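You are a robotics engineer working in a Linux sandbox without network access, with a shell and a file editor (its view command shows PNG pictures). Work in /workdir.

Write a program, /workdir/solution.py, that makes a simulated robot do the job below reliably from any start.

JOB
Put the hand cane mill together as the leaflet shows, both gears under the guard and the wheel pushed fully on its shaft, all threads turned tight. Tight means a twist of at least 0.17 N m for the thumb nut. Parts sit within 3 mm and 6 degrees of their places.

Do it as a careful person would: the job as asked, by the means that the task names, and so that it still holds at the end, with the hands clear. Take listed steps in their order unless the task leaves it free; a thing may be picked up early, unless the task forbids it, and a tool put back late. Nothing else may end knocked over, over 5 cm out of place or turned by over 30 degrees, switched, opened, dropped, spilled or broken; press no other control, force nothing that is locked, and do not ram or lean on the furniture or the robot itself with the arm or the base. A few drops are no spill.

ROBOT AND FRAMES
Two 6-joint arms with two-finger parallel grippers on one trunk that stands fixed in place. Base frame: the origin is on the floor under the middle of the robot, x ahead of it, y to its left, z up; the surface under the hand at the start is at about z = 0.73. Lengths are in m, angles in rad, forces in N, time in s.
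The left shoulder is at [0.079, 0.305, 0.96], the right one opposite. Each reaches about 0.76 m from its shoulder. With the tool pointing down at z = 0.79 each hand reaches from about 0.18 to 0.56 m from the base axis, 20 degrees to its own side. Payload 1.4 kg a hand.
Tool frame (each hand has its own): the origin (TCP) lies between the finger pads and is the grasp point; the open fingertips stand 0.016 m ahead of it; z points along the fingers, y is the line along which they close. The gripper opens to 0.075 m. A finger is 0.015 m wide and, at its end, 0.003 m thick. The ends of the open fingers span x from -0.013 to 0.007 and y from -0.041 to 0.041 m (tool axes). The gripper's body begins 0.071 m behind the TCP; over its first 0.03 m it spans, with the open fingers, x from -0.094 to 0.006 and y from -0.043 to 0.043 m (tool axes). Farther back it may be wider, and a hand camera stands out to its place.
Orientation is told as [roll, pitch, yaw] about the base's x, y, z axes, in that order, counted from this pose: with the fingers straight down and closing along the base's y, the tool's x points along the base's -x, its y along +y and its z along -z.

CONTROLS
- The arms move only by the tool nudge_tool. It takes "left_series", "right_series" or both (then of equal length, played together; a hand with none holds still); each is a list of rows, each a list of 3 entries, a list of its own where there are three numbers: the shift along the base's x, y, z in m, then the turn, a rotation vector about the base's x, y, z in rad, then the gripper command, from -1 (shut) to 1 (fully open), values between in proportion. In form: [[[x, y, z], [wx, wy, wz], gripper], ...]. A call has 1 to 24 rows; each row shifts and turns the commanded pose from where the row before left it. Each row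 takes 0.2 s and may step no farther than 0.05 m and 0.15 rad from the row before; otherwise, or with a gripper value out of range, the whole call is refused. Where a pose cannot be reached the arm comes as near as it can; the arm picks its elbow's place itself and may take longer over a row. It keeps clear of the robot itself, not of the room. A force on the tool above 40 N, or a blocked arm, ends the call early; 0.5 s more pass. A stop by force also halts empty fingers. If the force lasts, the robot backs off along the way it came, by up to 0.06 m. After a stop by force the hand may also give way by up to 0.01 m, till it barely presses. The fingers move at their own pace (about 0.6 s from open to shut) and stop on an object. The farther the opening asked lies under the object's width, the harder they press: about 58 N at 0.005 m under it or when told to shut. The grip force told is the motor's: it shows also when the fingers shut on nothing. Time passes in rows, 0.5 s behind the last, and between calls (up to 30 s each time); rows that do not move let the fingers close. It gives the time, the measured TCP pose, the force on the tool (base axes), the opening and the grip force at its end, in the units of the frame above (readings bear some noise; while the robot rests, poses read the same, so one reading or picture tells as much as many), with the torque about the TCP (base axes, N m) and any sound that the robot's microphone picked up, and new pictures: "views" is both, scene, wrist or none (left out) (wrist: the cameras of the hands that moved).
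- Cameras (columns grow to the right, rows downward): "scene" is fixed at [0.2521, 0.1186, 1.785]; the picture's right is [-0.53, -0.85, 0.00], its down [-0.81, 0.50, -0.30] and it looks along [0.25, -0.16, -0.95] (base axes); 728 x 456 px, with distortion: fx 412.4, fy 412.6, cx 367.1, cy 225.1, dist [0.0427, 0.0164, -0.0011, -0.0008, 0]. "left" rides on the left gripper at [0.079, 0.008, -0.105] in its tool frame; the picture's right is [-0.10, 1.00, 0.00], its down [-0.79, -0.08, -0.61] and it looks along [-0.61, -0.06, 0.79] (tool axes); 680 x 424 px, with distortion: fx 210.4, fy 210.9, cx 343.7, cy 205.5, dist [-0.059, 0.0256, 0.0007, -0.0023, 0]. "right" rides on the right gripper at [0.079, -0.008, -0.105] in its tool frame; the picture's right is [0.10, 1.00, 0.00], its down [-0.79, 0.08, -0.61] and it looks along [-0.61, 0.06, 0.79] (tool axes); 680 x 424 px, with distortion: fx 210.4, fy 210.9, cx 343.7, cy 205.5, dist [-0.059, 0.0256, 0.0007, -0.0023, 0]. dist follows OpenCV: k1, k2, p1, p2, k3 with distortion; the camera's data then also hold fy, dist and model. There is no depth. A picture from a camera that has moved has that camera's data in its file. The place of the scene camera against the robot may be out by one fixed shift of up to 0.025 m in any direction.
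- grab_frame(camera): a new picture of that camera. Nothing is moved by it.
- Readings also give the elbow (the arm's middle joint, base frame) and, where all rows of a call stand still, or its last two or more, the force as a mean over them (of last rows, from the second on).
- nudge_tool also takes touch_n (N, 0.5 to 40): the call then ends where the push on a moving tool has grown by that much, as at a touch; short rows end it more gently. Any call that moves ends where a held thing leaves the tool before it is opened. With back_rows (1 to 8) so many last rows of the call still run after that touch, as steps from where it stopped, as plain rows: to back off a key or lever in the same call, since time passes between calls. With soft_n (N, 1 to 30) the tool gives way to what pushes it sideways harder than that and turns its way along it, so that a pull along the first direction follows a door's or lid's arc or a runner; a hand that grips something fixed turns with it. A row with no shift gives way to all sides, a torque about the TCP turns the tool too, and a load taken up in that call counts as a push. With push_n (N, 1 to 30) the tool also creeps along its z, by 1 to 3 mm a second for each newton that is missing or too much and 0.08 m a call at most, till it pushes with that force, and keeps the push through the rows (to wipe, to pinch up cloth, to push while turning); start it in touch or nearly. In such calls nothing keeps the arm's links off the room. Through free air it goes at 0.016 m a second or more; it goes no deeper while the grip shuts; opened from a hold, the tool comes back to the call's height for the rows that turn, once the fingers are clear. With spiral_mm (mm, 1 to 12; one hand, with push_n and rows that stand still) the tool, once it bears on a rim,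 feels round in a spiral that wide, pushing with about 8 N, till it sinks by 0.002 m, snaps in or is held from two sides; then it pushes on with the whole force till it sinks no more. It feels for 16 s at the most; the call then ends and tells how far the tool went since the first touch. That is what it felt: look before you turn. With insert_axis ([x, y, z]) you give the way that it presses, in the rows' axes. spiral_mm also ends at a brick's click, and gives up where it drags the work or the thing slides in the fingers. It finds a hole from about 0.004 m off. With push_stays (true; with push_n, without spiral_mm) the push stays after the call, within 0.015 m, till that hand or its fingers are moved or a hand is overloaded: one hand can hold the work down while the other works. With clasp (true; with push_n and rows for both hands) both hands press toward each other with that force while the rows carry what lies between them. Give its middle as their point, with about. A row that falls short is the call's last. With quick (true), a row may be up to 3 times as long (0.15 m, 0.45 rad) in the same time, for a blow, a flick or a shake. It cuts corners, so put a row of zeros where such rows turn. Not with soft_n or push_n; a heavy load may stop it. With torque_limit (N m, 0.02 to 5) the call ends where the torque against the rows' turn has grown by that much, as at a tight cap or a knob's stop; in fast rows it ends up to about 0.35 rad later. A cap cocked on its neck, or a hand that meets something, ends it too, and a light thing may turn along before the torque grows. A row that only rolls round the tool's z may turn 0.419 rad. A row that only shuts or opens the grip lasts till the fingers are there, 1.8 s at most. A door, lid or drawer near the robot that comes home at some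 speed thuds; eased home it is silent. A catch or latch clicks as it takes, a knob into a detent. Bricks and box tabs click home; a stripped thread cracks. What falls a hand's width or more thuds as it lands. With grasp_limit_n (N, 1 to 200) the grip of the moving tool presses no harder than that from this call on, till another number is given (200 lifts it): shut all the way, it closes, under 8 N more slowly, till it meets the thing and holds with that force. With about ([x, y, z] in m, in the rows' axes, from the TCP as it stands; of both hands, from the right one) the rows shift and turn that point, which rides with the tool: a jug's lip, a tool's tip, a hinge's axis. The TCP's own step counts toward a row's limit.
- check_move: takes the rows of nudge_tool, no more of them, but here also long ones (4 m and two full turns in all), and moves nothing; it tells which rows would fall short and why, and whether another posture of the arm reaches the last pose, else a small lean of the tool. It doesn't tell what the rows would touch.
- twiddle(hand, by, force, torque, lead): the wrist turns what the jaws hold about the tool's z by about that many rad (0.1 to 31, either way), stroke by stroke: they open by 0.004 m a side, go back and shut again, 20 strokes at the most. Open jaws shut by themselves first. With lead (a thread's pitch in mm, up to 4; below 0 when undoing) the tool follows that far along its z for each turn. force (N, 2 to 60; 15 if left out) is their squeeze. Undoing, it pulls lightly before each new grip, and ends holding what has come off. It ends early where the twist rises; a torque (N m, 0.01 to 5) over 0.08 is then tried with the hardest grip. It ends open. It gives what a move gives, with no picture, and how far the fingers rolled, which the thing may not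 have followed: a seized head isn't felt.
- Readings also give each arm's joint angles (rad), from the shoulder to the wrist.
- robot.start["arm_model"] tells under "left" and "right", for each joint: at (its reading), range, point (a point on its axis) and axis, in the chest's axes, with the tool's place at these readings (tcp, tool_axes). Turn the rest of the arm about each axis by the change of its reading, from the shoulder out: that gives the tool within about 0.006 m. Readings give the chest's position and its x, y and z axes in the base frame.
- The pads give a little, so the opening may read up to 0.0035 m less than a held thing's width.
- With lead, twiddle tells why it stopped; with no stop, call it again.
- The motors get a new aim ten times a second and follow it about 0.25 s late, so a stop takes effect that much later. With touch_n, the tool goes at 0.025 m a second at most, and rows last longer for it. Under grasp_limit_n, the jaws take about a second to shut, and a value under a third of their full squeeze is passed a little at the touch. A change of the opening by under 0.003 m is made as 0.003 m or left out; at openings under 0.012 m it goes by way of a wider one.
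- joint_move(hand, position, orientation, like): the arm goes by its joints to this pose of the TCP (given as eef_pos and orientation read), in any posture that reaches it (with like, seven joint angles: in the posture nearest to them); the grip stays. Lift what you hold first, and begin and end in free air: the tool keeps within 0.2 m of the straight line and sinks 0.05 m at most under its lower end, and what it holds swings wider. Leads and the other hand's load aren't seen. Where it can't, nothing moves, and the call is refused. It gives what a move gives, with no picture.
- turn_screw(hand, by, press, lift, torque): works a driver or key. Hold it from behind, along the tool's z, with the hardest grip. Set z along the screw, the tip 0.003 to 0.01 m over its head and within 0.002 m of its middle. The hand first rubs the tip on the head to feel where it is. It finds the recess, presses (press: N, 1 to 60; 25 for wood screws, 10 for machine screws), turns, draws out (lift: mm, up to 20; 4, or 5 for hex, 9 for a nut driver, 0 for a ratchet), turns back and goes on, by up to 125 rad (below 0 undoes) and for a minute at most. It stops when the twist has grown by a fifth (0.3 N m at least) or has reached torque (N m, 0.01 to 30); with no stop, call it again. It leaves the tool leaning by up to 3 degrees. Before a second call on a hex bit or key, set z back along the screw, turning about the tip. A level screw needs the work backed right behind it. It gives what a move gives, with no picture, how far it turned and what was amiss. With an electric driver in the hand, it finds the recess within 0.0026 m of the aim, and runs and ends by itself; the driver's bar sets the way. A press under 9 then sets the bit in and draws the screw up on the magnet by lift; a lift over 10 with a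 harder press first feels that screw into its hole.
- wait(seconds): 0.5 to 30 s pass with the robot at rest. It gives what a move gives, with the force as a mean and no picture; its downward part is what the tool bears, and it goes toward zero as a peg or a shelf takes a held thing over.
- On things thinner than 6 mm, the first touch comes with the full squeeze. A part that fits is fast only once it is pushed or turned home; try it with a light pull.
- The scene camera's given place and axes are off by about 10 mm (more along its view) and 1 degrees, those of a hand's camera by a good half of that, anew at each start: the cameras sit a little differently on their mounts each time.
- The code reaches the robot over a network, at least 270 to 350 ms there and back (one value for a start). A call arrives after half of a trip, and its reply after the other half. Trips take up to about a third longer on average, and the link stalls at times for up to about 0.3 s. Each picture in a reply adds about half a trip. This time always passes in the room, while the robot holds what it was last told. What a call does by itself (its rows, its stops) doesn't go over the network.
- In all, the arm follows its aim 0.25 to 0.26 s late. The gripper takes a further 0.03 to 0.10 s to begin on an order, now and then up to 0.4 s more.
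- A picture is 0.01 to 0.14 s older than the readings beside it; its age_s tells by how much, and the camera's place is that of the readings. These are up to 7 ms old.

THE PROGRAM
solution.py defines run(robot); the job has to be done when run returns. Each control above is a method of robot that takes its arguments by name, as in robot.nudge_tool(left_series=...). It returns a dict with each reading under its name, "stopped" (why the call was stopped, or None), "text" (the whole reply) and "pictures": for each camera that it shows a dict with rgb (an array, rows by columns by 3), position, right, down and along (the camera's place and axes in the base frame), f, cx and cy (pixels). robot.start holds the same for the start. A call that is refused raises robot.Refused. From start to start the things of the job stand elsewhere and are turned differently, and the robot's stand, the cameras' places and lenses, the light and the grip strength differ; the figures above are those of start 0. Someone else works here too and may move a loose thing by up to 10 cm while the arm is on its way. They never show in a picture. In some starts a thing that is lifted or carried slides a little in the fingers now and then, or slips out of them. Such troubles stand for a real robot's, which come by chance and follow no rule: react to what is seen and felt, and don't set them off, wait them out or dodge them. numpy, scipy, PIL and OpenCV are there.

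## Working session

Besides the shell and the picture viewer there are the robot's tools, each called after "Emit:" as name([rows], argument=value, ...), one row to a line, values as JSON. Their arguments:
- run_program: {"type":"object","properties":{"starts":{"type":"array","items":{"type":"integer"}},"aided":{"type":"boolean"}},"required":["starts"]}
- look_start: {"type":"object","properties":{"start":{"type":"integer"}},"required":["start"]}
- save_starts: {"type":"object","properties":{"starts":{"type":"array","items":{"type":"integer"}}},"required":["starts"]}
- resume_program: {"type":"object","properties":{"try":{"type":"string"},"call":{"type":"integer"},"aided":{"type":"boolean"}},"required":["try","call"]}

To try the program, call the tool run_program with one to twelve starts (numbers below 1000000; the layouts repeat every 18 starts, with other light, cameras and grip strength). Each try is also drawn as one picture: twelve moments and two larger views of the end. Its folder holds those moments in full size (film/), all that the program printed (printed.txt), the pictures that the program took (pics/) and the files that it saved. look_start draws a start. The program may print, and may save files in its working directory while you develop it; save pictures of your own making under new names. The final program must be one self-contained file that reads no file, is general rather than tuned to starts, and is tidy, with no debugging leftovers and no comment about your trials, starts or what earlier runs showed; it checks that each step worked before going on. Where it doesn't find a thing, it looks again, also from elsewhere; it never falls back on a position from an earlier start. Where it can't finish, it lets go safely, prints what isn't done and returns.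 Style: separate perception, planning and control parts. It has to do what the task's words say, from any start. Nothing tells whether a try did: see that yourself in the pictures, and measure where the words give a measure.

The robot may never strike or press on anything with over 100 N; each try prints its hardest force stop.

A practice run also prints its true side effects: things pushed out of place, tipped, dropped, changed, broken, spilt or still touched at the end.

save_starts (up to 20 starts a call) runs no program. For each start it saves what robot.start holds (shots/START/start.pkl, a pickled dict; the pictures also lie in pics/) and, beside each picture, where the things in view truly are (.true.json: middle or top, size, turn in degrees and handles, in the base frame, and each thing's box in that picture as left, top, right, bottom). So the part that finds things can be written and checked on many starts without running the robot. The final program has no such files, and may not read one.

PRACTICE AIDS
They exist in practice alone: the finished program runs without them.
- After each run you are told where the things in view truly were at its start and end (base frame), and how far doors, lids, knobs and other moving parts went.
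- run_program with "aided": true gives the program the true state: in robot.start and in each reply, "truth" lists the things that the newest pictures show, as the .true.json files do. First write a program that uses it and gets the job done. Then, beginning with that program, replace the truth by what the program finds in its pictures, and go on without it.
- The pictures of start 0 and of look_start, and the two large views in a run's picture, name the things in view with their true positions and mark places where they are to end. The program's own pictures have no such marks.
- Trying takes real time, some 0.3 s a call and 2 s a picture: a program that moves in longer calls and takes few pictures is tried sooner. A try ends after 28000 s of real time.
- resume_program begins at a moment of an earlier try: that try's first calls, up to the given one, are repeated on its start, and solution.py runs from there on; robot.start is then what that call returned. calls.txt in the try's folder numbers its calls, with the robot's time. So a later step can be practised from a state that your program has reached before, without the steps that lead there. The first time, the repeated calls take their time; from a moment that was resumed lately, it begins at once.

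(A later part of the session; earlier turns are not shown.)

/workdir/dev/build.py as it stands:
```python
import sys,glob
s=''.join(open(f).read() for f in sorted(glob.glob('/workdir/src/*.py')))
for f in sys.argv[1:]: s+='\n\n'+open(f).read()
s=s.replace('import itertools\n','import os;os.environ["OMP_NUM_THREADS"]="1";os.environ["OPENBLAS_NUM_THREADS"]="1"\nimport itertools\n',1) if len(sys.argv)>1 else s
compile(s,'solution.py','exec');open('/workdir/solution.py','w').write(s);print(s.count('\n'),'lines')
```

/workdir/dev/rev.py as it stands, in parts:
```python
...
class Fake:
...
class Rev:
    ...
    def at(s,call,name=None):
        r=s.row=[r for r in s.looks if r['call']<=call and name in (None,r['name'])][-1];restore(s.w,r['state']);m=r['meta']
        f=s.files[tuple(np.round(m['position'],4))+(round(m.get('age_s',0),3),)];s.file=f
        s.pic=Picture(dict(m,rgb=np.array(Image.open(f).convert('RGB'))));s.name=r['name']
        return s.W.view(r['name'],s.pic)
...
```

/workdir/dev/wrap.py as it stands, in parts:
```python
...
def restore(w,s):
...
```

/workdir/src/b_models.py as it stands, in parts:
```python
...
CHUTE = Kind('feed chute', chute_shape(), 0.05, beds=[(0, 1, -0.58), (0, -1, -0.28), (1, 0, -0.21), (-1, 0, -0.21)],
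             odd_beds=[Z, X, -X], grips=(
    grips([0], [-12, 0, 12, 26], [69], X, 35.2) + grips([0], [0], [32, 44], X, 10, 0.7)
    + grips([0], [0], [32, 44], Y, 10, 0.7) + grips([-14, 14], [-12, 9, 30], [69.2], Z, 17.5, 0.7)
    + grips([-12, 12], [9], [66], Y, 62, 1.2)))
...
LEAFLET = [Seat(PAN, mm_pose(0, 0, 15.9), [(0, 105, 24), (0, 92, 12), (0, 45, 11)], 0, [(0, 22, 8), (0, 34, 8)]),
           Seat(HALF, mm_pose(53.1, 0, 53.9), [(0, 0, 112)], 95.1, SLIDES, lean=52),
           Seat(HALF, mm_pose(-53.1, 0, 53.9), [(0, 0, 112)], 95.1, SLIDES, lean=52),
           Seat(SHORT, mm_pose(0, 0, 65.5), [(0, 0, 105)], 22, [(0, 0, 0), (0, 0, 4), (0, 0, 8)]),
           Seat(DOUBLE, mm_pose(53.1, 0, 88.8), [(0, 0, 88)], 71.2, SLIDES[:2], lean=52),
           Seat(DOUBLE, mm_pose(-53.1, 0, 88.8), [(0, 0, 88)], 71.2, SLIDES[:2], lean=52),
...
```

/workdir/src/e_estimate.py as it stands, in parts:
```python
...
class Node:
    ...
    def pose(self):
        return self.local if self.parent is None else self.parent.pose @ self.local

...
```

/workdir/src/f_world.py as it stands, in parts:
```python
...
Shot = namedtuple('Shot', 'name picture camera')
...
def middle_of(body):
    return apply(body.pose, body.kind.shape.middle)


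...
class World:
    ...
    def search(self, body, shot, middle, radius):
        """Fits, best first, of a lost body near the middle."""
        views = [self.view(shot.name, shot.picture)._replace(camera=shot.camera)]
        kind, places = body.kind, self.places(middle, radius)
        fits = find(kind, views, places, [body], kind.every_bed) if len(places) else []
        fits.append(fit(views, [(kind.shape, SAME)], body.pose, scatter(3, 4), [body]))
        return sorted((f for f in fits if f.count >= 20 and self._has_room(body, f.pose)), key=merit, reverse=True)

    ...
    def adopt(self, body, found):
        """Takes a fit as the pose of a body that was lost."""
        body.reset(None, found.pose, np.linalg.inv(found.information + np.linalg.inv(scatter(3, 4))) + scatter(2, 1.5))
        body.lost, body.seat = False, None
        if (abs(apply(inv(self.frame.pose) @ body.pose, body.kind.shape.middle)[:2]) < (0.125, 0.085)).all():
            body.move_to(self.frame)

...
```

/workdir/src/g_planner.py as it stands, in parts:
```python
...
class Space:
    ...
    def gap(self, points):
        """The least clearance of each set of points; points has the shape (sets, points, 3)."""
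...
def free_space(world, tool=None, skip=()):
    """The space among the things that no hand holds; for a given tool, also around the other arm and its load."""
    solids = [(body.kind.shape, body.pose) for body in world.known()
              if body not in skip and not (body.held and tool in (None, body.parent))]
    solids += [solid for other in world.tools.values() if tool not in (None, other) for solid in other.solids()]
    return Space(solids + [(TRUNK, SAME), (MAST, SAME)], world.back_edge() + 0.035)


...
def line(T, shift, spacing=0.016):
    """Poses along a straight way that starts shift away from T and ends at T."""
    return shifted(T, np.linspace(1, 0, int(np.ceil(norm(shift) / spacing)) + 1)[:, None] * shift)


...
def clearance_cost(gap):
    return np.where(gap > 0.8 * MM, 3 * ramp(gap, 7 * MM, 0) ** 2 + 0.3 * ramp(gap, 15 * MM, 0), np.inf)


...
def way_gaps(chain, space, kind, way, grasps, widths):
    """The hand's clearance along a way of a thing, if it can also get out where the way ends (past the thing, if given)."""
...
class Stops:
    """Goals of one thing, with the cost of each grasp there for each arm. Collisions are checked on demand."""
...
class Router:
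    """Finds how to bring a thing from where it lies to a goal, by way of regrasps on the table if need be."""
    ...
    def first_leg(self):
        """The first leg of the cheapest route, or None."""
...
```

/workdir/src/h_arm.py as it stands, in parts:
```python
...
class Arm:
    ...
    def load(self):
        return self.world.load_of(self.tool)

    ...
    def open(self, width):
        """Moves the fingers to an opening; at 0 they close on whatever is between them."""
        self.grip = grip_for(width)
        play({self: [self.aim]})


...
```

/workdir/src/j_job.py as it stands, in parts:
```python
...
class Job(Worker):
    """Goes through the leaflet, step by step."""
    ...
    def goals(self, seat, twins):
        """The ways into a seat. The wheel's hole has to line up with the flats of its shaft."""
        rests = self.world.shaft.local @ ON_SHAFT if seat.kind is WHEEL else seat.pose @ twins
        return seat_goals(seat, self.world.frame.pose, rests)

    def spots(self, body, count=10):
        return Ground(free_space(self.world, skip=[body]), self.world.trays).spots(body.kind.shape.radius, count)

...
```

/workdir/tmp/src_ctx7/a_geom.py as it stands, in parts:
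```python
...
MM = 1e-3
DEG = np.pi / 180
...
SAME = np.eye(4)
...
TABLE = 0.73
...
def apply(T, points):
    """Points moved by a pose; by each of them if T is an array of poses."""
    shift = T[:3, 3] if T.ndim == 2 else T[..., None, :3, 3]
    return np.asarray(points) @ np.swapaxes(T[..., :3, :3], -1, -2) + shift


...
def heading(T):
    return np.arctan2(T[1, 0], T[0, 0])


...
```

```bash
cd /workdir && cat > tmp/ch6.py <<'E'
exec(open('/workdir/dev/rev.py').read())
for run in sys.argv[1:]:
    R=Rev(run);ck=pickle.load(open(R.dir+'/ck_12.pkl','rb'));w=Job(Fake(ck['start']));restore(w,ck['state']);W=w.world
    body=W.bodies[10];seat=LEAFLET[12];space=free_space(W,skip=[body]);F=W.frame.pose
    s=Stops(w.arms,space,CHUTE,w.goals(seat,SAME[None]));G=s.grasps
    print(run,F[:2,3]*1e3,heading(F)/DEG,'offs',[t.errors[0]/DEG for t in W.tools.values()])
    for a in (0,1):
        idx=np.flatnonzero(np.isfinite(s.costs[a,0]));gap=way_gaps(w.arms[a].chain,s.spaces[a],CHUTE,s.goals[0].way,G.poses[idx],G.widths[idx]);c=s.costs[a,0,idx]+clearance_cost(gap)
        print(' ','LR'[a],len(idx),'free',np.isfinite(c).sum())
        for k in np.argsort(c)[:7]:
            if np.isfinite(c[k]): print('    %.1f gap %.1f w%.0f'%(c[k],gap[k]*1e3,G.widths[idx[k]]*1e3),G.poses[idx[k]][:3,3]*1e3,G.poses[idx[k]][:3,2],G.poses[idx[k]][:3,0])
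E
python tmp/ch6.py 022_start6 022_start0 022_start2; grep -E "route|pick" runs/022_start0/log.txt | awk '$1>740' | sed -E 's/ +/ /g' | cut -c1-130
```

```text
022_start6 [343.25 -46.96] -41.276780915643286 offs [array([ 1.06,  0.66, -0.12, -6.9 ,  3.7 ,  5.47]), array([-0.21, -0.18,  0.76, -0.78, -0.4 , -0.2 ])]
  L 154 free 11
    1.1 gap 11.2 w35 [ -0.   -10.75  74.87] [ 0.   -0.21 -0.98] [-0.    0.98 -0.21]
    1.3 gap 8.6 w35 [-0.   12.63 74.97] [ 0.   -0.1  -0.99] [-0.    0.99 -0.1 ]
    1.4 gap 15.5 w35 [-0.    0.63 74.97] [ 0.   -0.1  -0.99] [-0.    0.99 -0.1 ]
    1.7 gap 11.8 w35 [ -0.   -11.37  74.97] [ 0.   -0.1  -0.99] [-0.    0.99 -0.1 ]
    1.7 gap 14.9 w35 [-0. 12. 75.] [ 0. -0. -1.] [-0.  1. -0.]
    1.8 gap 6.7 w35 [ -0.   -10.15  74.71] [ 0.   -0.31 -0.95] [-0.    0.95 -0.31]
    1.9 gap 11.3 w35 [-0.    1.25 74.87] [ 0.   -0.21 -0.98] [-0.    0.98 -0.21]
  R 145 free 0
022_start0 [343.92 -45.  ] -41.27257383491747 offs [array([-0.26, -0.12,  0.35, -1.33, -1.57, -1.72]), array([-0.24, -0.05,  0.18,  0.41, -1.49,  2.46])]
  L 152 free 18
    0.7 gap 11.3 w35 [ -0.   -10.75  74.87] [ 0.   -0.21 -0.98] [-0.    0.98 -0.21]
    0.7 gap 16.0 w35 [-0.    0.63 74.97] [ 0.   -0.1  -0.99] [-0.    0.99 -0.1 ]
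    0.8 gap 8.6 w35 [-0.   12.63 74.97] [ 0.   -0.1  -0.99] [-0.    0.99 -0.1 ]
    0.8 gap 14.4 w35 [ -0.   -11.37  74.97] [ 0.   -0.1  -0.99] [-0.    0.99 -0.1 ]
    0.9 gap 15.4 w35 [-0. 12. 75.] [ 0. -0. -1.] [-0.  1. -0.]
    1.1 gap 14.4 w35 [-0.  0. 75.] [ 0. -0. -1.] [-0.  1. -0.]
    1.2 gap 6.7 w35 [ -0. -12.  75.] [ 0. -0. -1.] [-0.  1. -0.]
  R 144 free 0
022_start2 [344.31 -46.49] -40.93659773766699 offs [array([-0.08, -0.23,  0.45,  0.23, -0.3 , -0.58]), array([-0.68,  0.3 , -0.28, -2.79, -2.36, -2.2 ])]
  L 150 free 18
    0.7 gap 15.9 w35 [-0.    0.63 74.97] [ 0.   -0.1  -0.99] [-0.    0.99 -0.1 ]
    0.7 gap 11.5 w35 [ -0.   -10.75  74.87] [ 0.   -0.21 -0.98] [-0.    0.98 -0.21]
    0.7 gap 8.6 w35 [-0.   12.63 74.97] [ 0.   -0.1  -0.99] [-0.    0.99 -0.1 ]
    0.7 gap 15.4 w35 [ -0.   -11.37  74.97] [ 0.   -0.1  -0.99] [-0.    0.99 -0.1 ]
    0.8 gap 15.4 w35 [-0. 12. 75.] [ 0. -0. -1.] [-0.  1. -0.]
    1.0 gap 15.6 w35 [-0.  0. 75.] [ 0. -0. -1.] [-0.  1. -0.]
    1.0 gap 11.3 w35 [-0.    1.25 74.87] [ 0.   -0.21 -0.98] [-0.    0.98 -0.21]
  R 140 free 0
828 route LL 6.0
828 pick feed_chute10 left w18 g[14.6 3. 69.2] z[-10 99 0] to [310. 121.7 734.3] 
853 route L 1.7
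853 pick feed_chute10 left w35 g[ -0. -12. 75.] z[ 0 0 -100] seat 
903 route LR 6.9
903 pick gear_guard9 left w12 g[ -7.1 -2.7 142.4] z[ 79 46 -41] to [ 280. -350. 730.] 
932 route R 1.2
932 pick gear_guard9 right w12 g[ -2.9 -0.3 146. ] z[ 9 5 -99] seat 
976 route R 1.0
976 pick hand_wheel17 right w25 g[ 2.2 3.9 24.5] z[-37 -64 -67] seat 
```

```bash
cd /workdir && cat > tmp/ch6.py <<'E'
exec(open('/workdir/dev/rev.py').read())
R=Rev('022_start6');w=R.w;W=R.W
for call in map(int,sys.argv[1:]):
    R.at(call);body=W.bodies[10];body.lost=False
    fits=W.search(body,Shot(R.name,R.pic,W.cameras[R.name].pose),middle_of(body),.025);W.adopt(body,fits[0])
    seat=LEAFLET[12];space=free_space(W,skip=[body]);lift=line(body.pose,.04*Z)
    print(call,body.pose[:3,3]*1e3,'up',body.pose[2,:3],'low',(apply(body.pose,CHUTE.shape.vertices)[:,2].min()-TABLE)*1e3)
    t=time.time();r=Router(w.arms,space,CHUTE,lift,w.goals(seat,SAME[None]),w.spots(body,36));leg=r.first_leg();G=r.first.grasps
    print(' cost',r.cost,time.time()-t,'first finite',np.isfinite(r.first.best).sum((1,2)),'checked ok',(np.isfinite(r.first.costs)&r.first.checked).sum((1,2)),'last',np.isfinite(r.last.best).sum((1,2)),(np.isfinite(r.last.costs)&r.last.checked).sum((1,2)))
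    def free(s,a,j,idx=None):
        i=np.flatnonzero(np.isfinite(s.costs[a,j]));i=i if idx is None else np.intersect1d(i,idx)
        return i[way_gaps(w.arms[a].chain,s.spaces[a],CHUTE,s.goals[j].way,G.poses[i],G.widths[i])>.8*MM] if len(i) else i
    for a in (0,1):
        i=free(r.first,a,0);print(' first','LR'[a],len(i),sorted(set((G.widths[i]*1e3).round())))
    L=free(r.last,0,0);B=r.between;n=len(B.goals)//4
    for b in range(4): print(' bed',b,'final grasp reachable in',np.isfinite(B.costs[0,b*n:b*n+n][:,L]).any(1).sum(),'of',n)
E
python tmp/ch6.py 1206 1296
```

```text
1206 [339.24 111.27 732.9 ] up [-0.97  0.    0.23] low -1.9692767754986296
 cost inf 6.6509785652160645 first finite [63 25] checked ok [40 10] last [57 80] [0 0]
 first L 54 [np.float64(10.0), np.float64(18.0), np.float64(62.0)]
 first R 18 [np.float64(18.0), np.float64(62.0)]
 bed 0 final grasp reachable in 0 of 432
 bed 1 final grasp reachable in 0 of 432
 bed 2 final grasp reachable in 0 of 432
 bed 3 final grasp reachable in 0 of 432
1296 [ 304.69 -462.42  734.3 ] up [-0.99 -0.02  0.16] low -3.9451193796111728
 cost inf 5.026577472686768 first finite [ 0 86] checked ok [ 0 48] last [57 80] [0 0]
 first L 0 []
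 first R 85 [np.float64(18.0), np.float64(62.0)]
 bed 0 final grasp reachable in 0 of 432
 bed 1 final grasp reachable in 0 of 432
 bed 2 final grasp reachable in 0 of 432
 bed 3 final grasp reachable in 0 of 432
```

```bash
cd /workdir && wc -l src/*.py && cat tmp/ch6.py && python dev/build.py dev/wrap.py dev/full.py && cat dev/full.py
```

```text
   298 src/a_geom.py
   224 src/b_models.py
   235 src/c_vision.py
    94 src/d_chain.py
   141 src/e_estimate.py
   373 src/f_world.py
   595 src/g_planner.py
   205 src/h_arm.py
   469 src/i_skills.py
   240 src/j_job.py
  2874 total
exec(open('/workdir/dev/rev.py').read())
R=Rev('022_start6');w=R.w;W=R.W
for call in map(int,sys.argv[1:]):
    R.at(call);body=W.bodies[10];body.lost=False
    fits=W.search(body,Shot(R.name,R.pic,W.cameras[R.name].pose),middle_of(body),.025);W.adopt(body,fits[0])
    seat=LEAFLET[12];space=free_space(W,skip=[body]);lift=line(body.pose,.04*Z)
    print(call,body.pose[:3,3]*1e3,'up',body.pose[2,:3],'low',(apply(body.pose,CHUTE.shape.vertices)[:,2].min()-TABLE)*1e3)
    t=time.time();r=Router(w.arms,space,CHUTE,lift,w.goals(seat,SAME[None]),w.spots(body,36));leg=r.first_leg();G=r.first.grasps
    print(' cost',r.cost,time.time()-t,'first finite',np.isfinite(r.first.best).sum((1,2)),'checked ok',(np.isfinite(r.first.costs)&r.first.checked).sum((1,2)),'last',np.isfinite(r.last.best).sum((1,2)),(np.isfinite(r.last.costs)&r.last.checked).sum((1,2)))
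    def free(s,a,j,idx=None):
        i=np.flatnonzero(np.isfinite(s.costs[a,j]));i=i if idx is None else np.intersect1d(i,idx)
        return i[way_gaps(w.arms[a].chain,s.spaces[a],CHUTE,s.goals[j].way,G.poses[i],G.widths[i])>.8*MM] if len(i) else i
    for a in (0,1):
        i=free(r.first,a,0);print(' first','LR'[a],len(i),sorted(set((G.widths[i]*1e3).round())))
    L=free(r.last,0,0);B=r.between;n=len(B.goals)//4
    for b in range(4): print(' bed',b,'final grasp reachable in',np.isfinite(B.costs[0,b*n:b*n+n][:,L]).any(1).sum(),'of',n)
3001 lines
RESUME=None
def run(robot):
    w=begin(robot,Job,RESUME)
    try:
        if not RESUME: w.survey();checkpoint(w,'survey');w.place_frame()
        for k,seat in enumerate(LEAFLET):
            if not any(b.seat is seat for b in w.world.parts): checkpoint(w,k);w.install(seat)
        w.review()
    except Exception as e: say(traceback.format_exc());print('failed',repr(e));checkpoint(w,'fail')
    try: w.stand_down();w.look('scene');checkpoint(w,'end')
    except Exception as e: say(traceback.format_exc());print('failed',repr(e))
    finally: print('undone',w.undone());end()
```

```bash
cd /workdir && cat src/j_job.py
```

```text
# ======================================================================================
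# The job
# ======================================================================================
Deviation = namedtuple('Deviation', 'rest shift short aside turn')


def deviation(frame, body, seat):
    """How a part differs from the nearest like pose of its seat, in the frame's axes."""
    kind, T = body.kind, inv(frame.pose) @ body.pose
    rests, spin = seat.pose @ kind.twins, Z if kind is WHEEL else kind.spin
    rest = rests[np.argmax(np.einsum('kij,ij->k', rests[:, :3, :3], T[:3, :3]))]
    if spin is not None:
        rest = pose(rest[:3, 3], aligning(T[:3, :3] @ spin, rest[:3, :3] @ spin) @ T[:3, :3])
    shift = apply(T, kind.shape.middle) - apply(rest, kind.shape.middle)
    out = unit(np.array(seat.lead[-1], float)) if seat.depth else Z
    return Deviation(rest, shift, shift @ out, norm(shift - shift @ out * out), norm(rotvec(rest[:3, :3].T @ T[:3, :3])))


def is_home(kind, off):
    """Whether a part is home. A seat guides a part that is fully in, but for the pan, which has play all round."""
    if kind is PAN:
        return off.short < 1.6 * MM and off.turn < 3 * DEG and (off.aside < 2.1 * MM or norm(off.shift[:2] * (0.3, 1)) < 1.3 * MM)
    return -5 * MM < off.short < 1.9 * MM and off.aside < 3.8 * MM and off.turn < 5 * DEG


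class Job(Worker):
    """Goes through the leaflet, step by step."""

    def __init__(self, robot):
        super().__init__(robot)
        self.vain_searches, self.last_trouble = Counter(), ''

    def choose(self, seat):
        """The spare part that best suits a seat: the right way up, and on the seat's side."""
        world = self.world
        side = np.sign((world.frame.pose[:3, :3] @ seat.pose[:3, 3])[1])
        spare = [body for body in world.parts if body.kind is seat.kind and not body.seat]
        return max(spare, key=lambda body: body.pose[2, 2] * seat.pose[2, 2] + side * body.pose[1, 3] - 9 * body.lost)

    def goals(self, seat, twins):
        """The ways into a seat. The wheel's hole has to line up with the flats of its shaft."""
        rests = self.world.shaft.local @ ON_SHAFT if seat.kind is WHEEL else seat.pose @ twins
        return seat_goals(seat, self.world.frame.pose, rests)

    def spots(self, body, count=10):
        return Ground(free_space(self.world, skip=[body]), self.world.trays).spots(body.kind.shape.radius, count)

    def find_strays(self):
        """Looks for whatever has gone from its place, so that the hands keep clear of it."""
        self.get_free()
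        if self.world.frame.lost:
            self.locate_frame()
        for body in self.world.parts:
            if body.lost and self.vain_searches[body] < 2 and not any(arm.load for arm in self.arms):
                self.vain_searches[body] += 1
                self.locate(body)
                del self.vain_searches[body]

    def recover(self, trouble):
        """Notes what has slipped out of the hands."""
        if str(trouble) != self.last_trouble:
            print(f'Trying again: {trouble}.')
        self.last_trouble = str(trouble)
        for arm in self.arms:
            if arm.emptied:
                arm.load.lost = True
                self.world.release(arm.load)
                self.look(arm.side)

    def place_frame(self):
        """Stands the frame where the hands reach all round it."""
        world, frame = self.world, self.world.frame
        for attempt in range(10):
            try:
                self.find_strays()
                space = free_space(world, skip=[frame])
                floor = Ground(space, world.trays)
                site = work_site(floor, self.arms, frame.pose)
                step = step_between(frame.pose, site)
                if max(norm(step[:2]) / 0.011, abs(step[5]) / (4 * DEG)) < max(attempt / 3, 1):
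                    return
                legs = carrying_legs(self.arms, space, frame_path(floor, frame.pose, site))
                if legs is None:
                    raise Trouble('the hands cannot carry the frame')
                self.carry_frame(legs)
            except Trouble as trouble:
                self.recover(trouble)
        raise Trouble('the frame could not be stood in front of the robot')

    def fetch(self, body, seat, tried):
        """Picks a part up with the first grasp of its best route to the seat, and gives the goals of that leg."""
        if seat.kind is WHEEL:
            self.read_shaft()
        frame, poses, space = self.world.frame, Grasps.of(body.kind).poses, free_space(self.world, skip=[body])
        shunned = sum(1.5 * np.exp(-(norm((poses - grasp)[:, :3].reshape(-1, 12)) / 0.6) ** 2) for grasp in tried)
        leads, shift = np.array(seat.lead) * MM, deviation(frame, body, seat).shift
        leads = leads[norm(leads) > norm(shift) + 5 * MM] - shift
        lift = lifting_way(space, body.kind.shape, body.pose, leads @ frame.pose[:3, :3].T)
        routers = (Router(self.arms, space, body.kind, lift, self.goals(seat, SAME[None]), self.spots(body, count), shunned)
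                   for count in (10, 36))
        leg = next(filter(None, map(Router.first_leg, routers)), None) or slanted_leg(self.arms, space, body.kind, lift)
        if leg is None:
            body.lost = True
            raise Trouble(f'there is no way to bring the {body.kind.name} to its seat')
        tried.append(leg.grasp)
        self.pick(body, leg, lift)
        return [leg.goal] if leg.goal else []

    def deliver(self, arm, seat=None, planned=()):
        """Takes the held part to the planned goal or, if the grasp has changed too much, to the next best."""
        body, kind, width = arm.load, arm.load.kind, arm.tool.opening
        space, grasp = free_space(self.world, arm.tool), inv(body.local)

        def choices():
            if planned and not body.lost:
                yield kind, planned
                yield kind, self.goals(seat, kind.twins)
            if not body.lost:
                yield kind, table_goals(kind, self.spots(body))
            yield None, hanging_goals(kind, body.local, width, self.spots(body))

        for obstacle, goals in choices():
            goal = reachable_goal(arm, space, obstacle, goals, grasp, width)
            if goal:
                return self.set_down(arm, goal.way) if goal.rest is None else self.insert(arm, seat, goal)
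        raise Trouble(f'there is no place to put the {kind.name} down')

    def examine(self, body, seat):
        """How a part that has been put in sits. What looks wrong from the hand is looked at from elsewhere too."""
        shifts = {body: [scatter(1.5, 2), scatter((1, 1, 7), 2, body.local[:3, :3]), scatter(6, 8)]}
        arm = min(self.arms, key=lambda arm: norm((arm.tool.pose - body.pose)[:3, 3]))
        fits, used, offs = self.look(arm.side, shifts), [unit(middle_of(body) - apply(arm.tool.pose, EYE))], []
        while True:
            found = fits.get(body, NO_FIT)
            if credible(found) and found.count > 30:
                offs.append(deviation(self.world.frame, body, seat))
                if is_home(body.kind, offs[-1]) or len(offs) > 1 or offs[-1].aside > 12 * MM or body.kind is NUT:
                    return offs[-1]
            if len(used) > 3:
                break
            try:
                fits, ray = self.inspect(middle_of(body), 0.08, used, shifts)
            except Trouble:
                break
            used.append(ray)
        if not offs:
            body.lost = True
            raise Trouble(f'the {body.kind.name} is not in its seat')
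        return offs[-1]

    def finish(self, body, seat):
        """Brings a part that has been put in fully home, if a push or a twist can. Tells whether it is home."""
        for attempt in range(5):
            off = self.examine(body, seat)
            place = apply(body.local, body.kind.shape.middle)
            if body.kind is NUT:
                on_stud = off.aside < 4 * MM and off.short < 12 * MM and off.turn < 20 * DEG
                if on_stud:
                    self.tighten(body, seat)
                return on_stud
            if is_home(body.kind, off):
                return True
            if body.kind is PAN and off.turn < 15 * DEG and abs(off.shift[0]) < 8 * MM and attempt < 4:
                side = np.sign(off.shift[1])
                distance = abs(off.shift[1]) + (attempt > 0 and off.short > 1.6 * MM) * MM
                self.push(body, distance, place + (0, side * 49 * MM, 3 * MM), -side * Y, X, 0.04)
            elif body.kind in (HALF, DOUBLE) and off.aside < 4 * MM and off.turn < 8 * DEG and attempt < 2:
                self.push(body, off.short + MM, place + body.kind.shape.high[2] * Z - 3 * MM * Z, -Z, Y, 0.017)
            else:
                break
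        return False

    def install(self, seat):
        """Works at one step of the leaflet till its part is home."""
        world, body, planned, tried = self.world, self.choose(seat), [], []
        for _ in range(24):
            try:
                self.find_strays()
                arm = next((arm for arm in self.arms if arm.load), None)
                if arm:
                    goals, planned = planned, []
                    self.deliver(arm, seat, goals)
                    continue
                if body.lost:
                    body = self.choose(seat)
                if body.lost:
                    break
                if body.parent is world.frame and self.finish(body, seat):
                    world.constrain(world.frame, body, deviation(world.frame, body, seat).rest, scatter(1.0, 1.0))
                    body.seat = seat
                    return
                planned = self.fetch(body, seat, tried)
            except Trouble as trouble:
                self.recover(trouble)
        raise Trouble(f'the {body.kind.name} could not be put in')

    def review(self):
        """Looks once more at the parts that nothing holds, and puts right what has shifted."""
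        for body in self.world.parts:
            if body.kind in (CHUTE, GUARD, WHEEL):
                seat, body.seat = body.seat, None
                self.install(seat)

    def assemble(self):
        self.survey()
        self.place_frame()
        for seat in LEAFLET:
            self.install(seat)
        self.review()

    def stand_down(self):
        """Puts down what the hands hold, and takes them clear."""
        for _ in range(6):
            try:
                self.get_free()
                for arm in self.arms:
                    if arm.load:
                        self.deliver(arm)
                return self.use(None)
            except Trouble as trouble:
                self.recover(trouble)
        for arm in self.arms:
            if arm.load and arm.tool.pose[2, 3] < TABLE + 0.06:
                arm.open(FULL_OPENING)

    def undone(self):
        return [seat.kind.name for seat in LEAFLET if not any(body.seat is seat for body in self.world.parts)]


def run(robot):
    job = Job(robot)
    try:
        job.assemble()
    except Trouble as trouble:
        print(f'Giving up: {trouble}.')
    finally:
        job.stand_down()
    print(f'Not put in: {", ".join(job.undone())}.' if job.undone() else 'The mill is put together.')
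```

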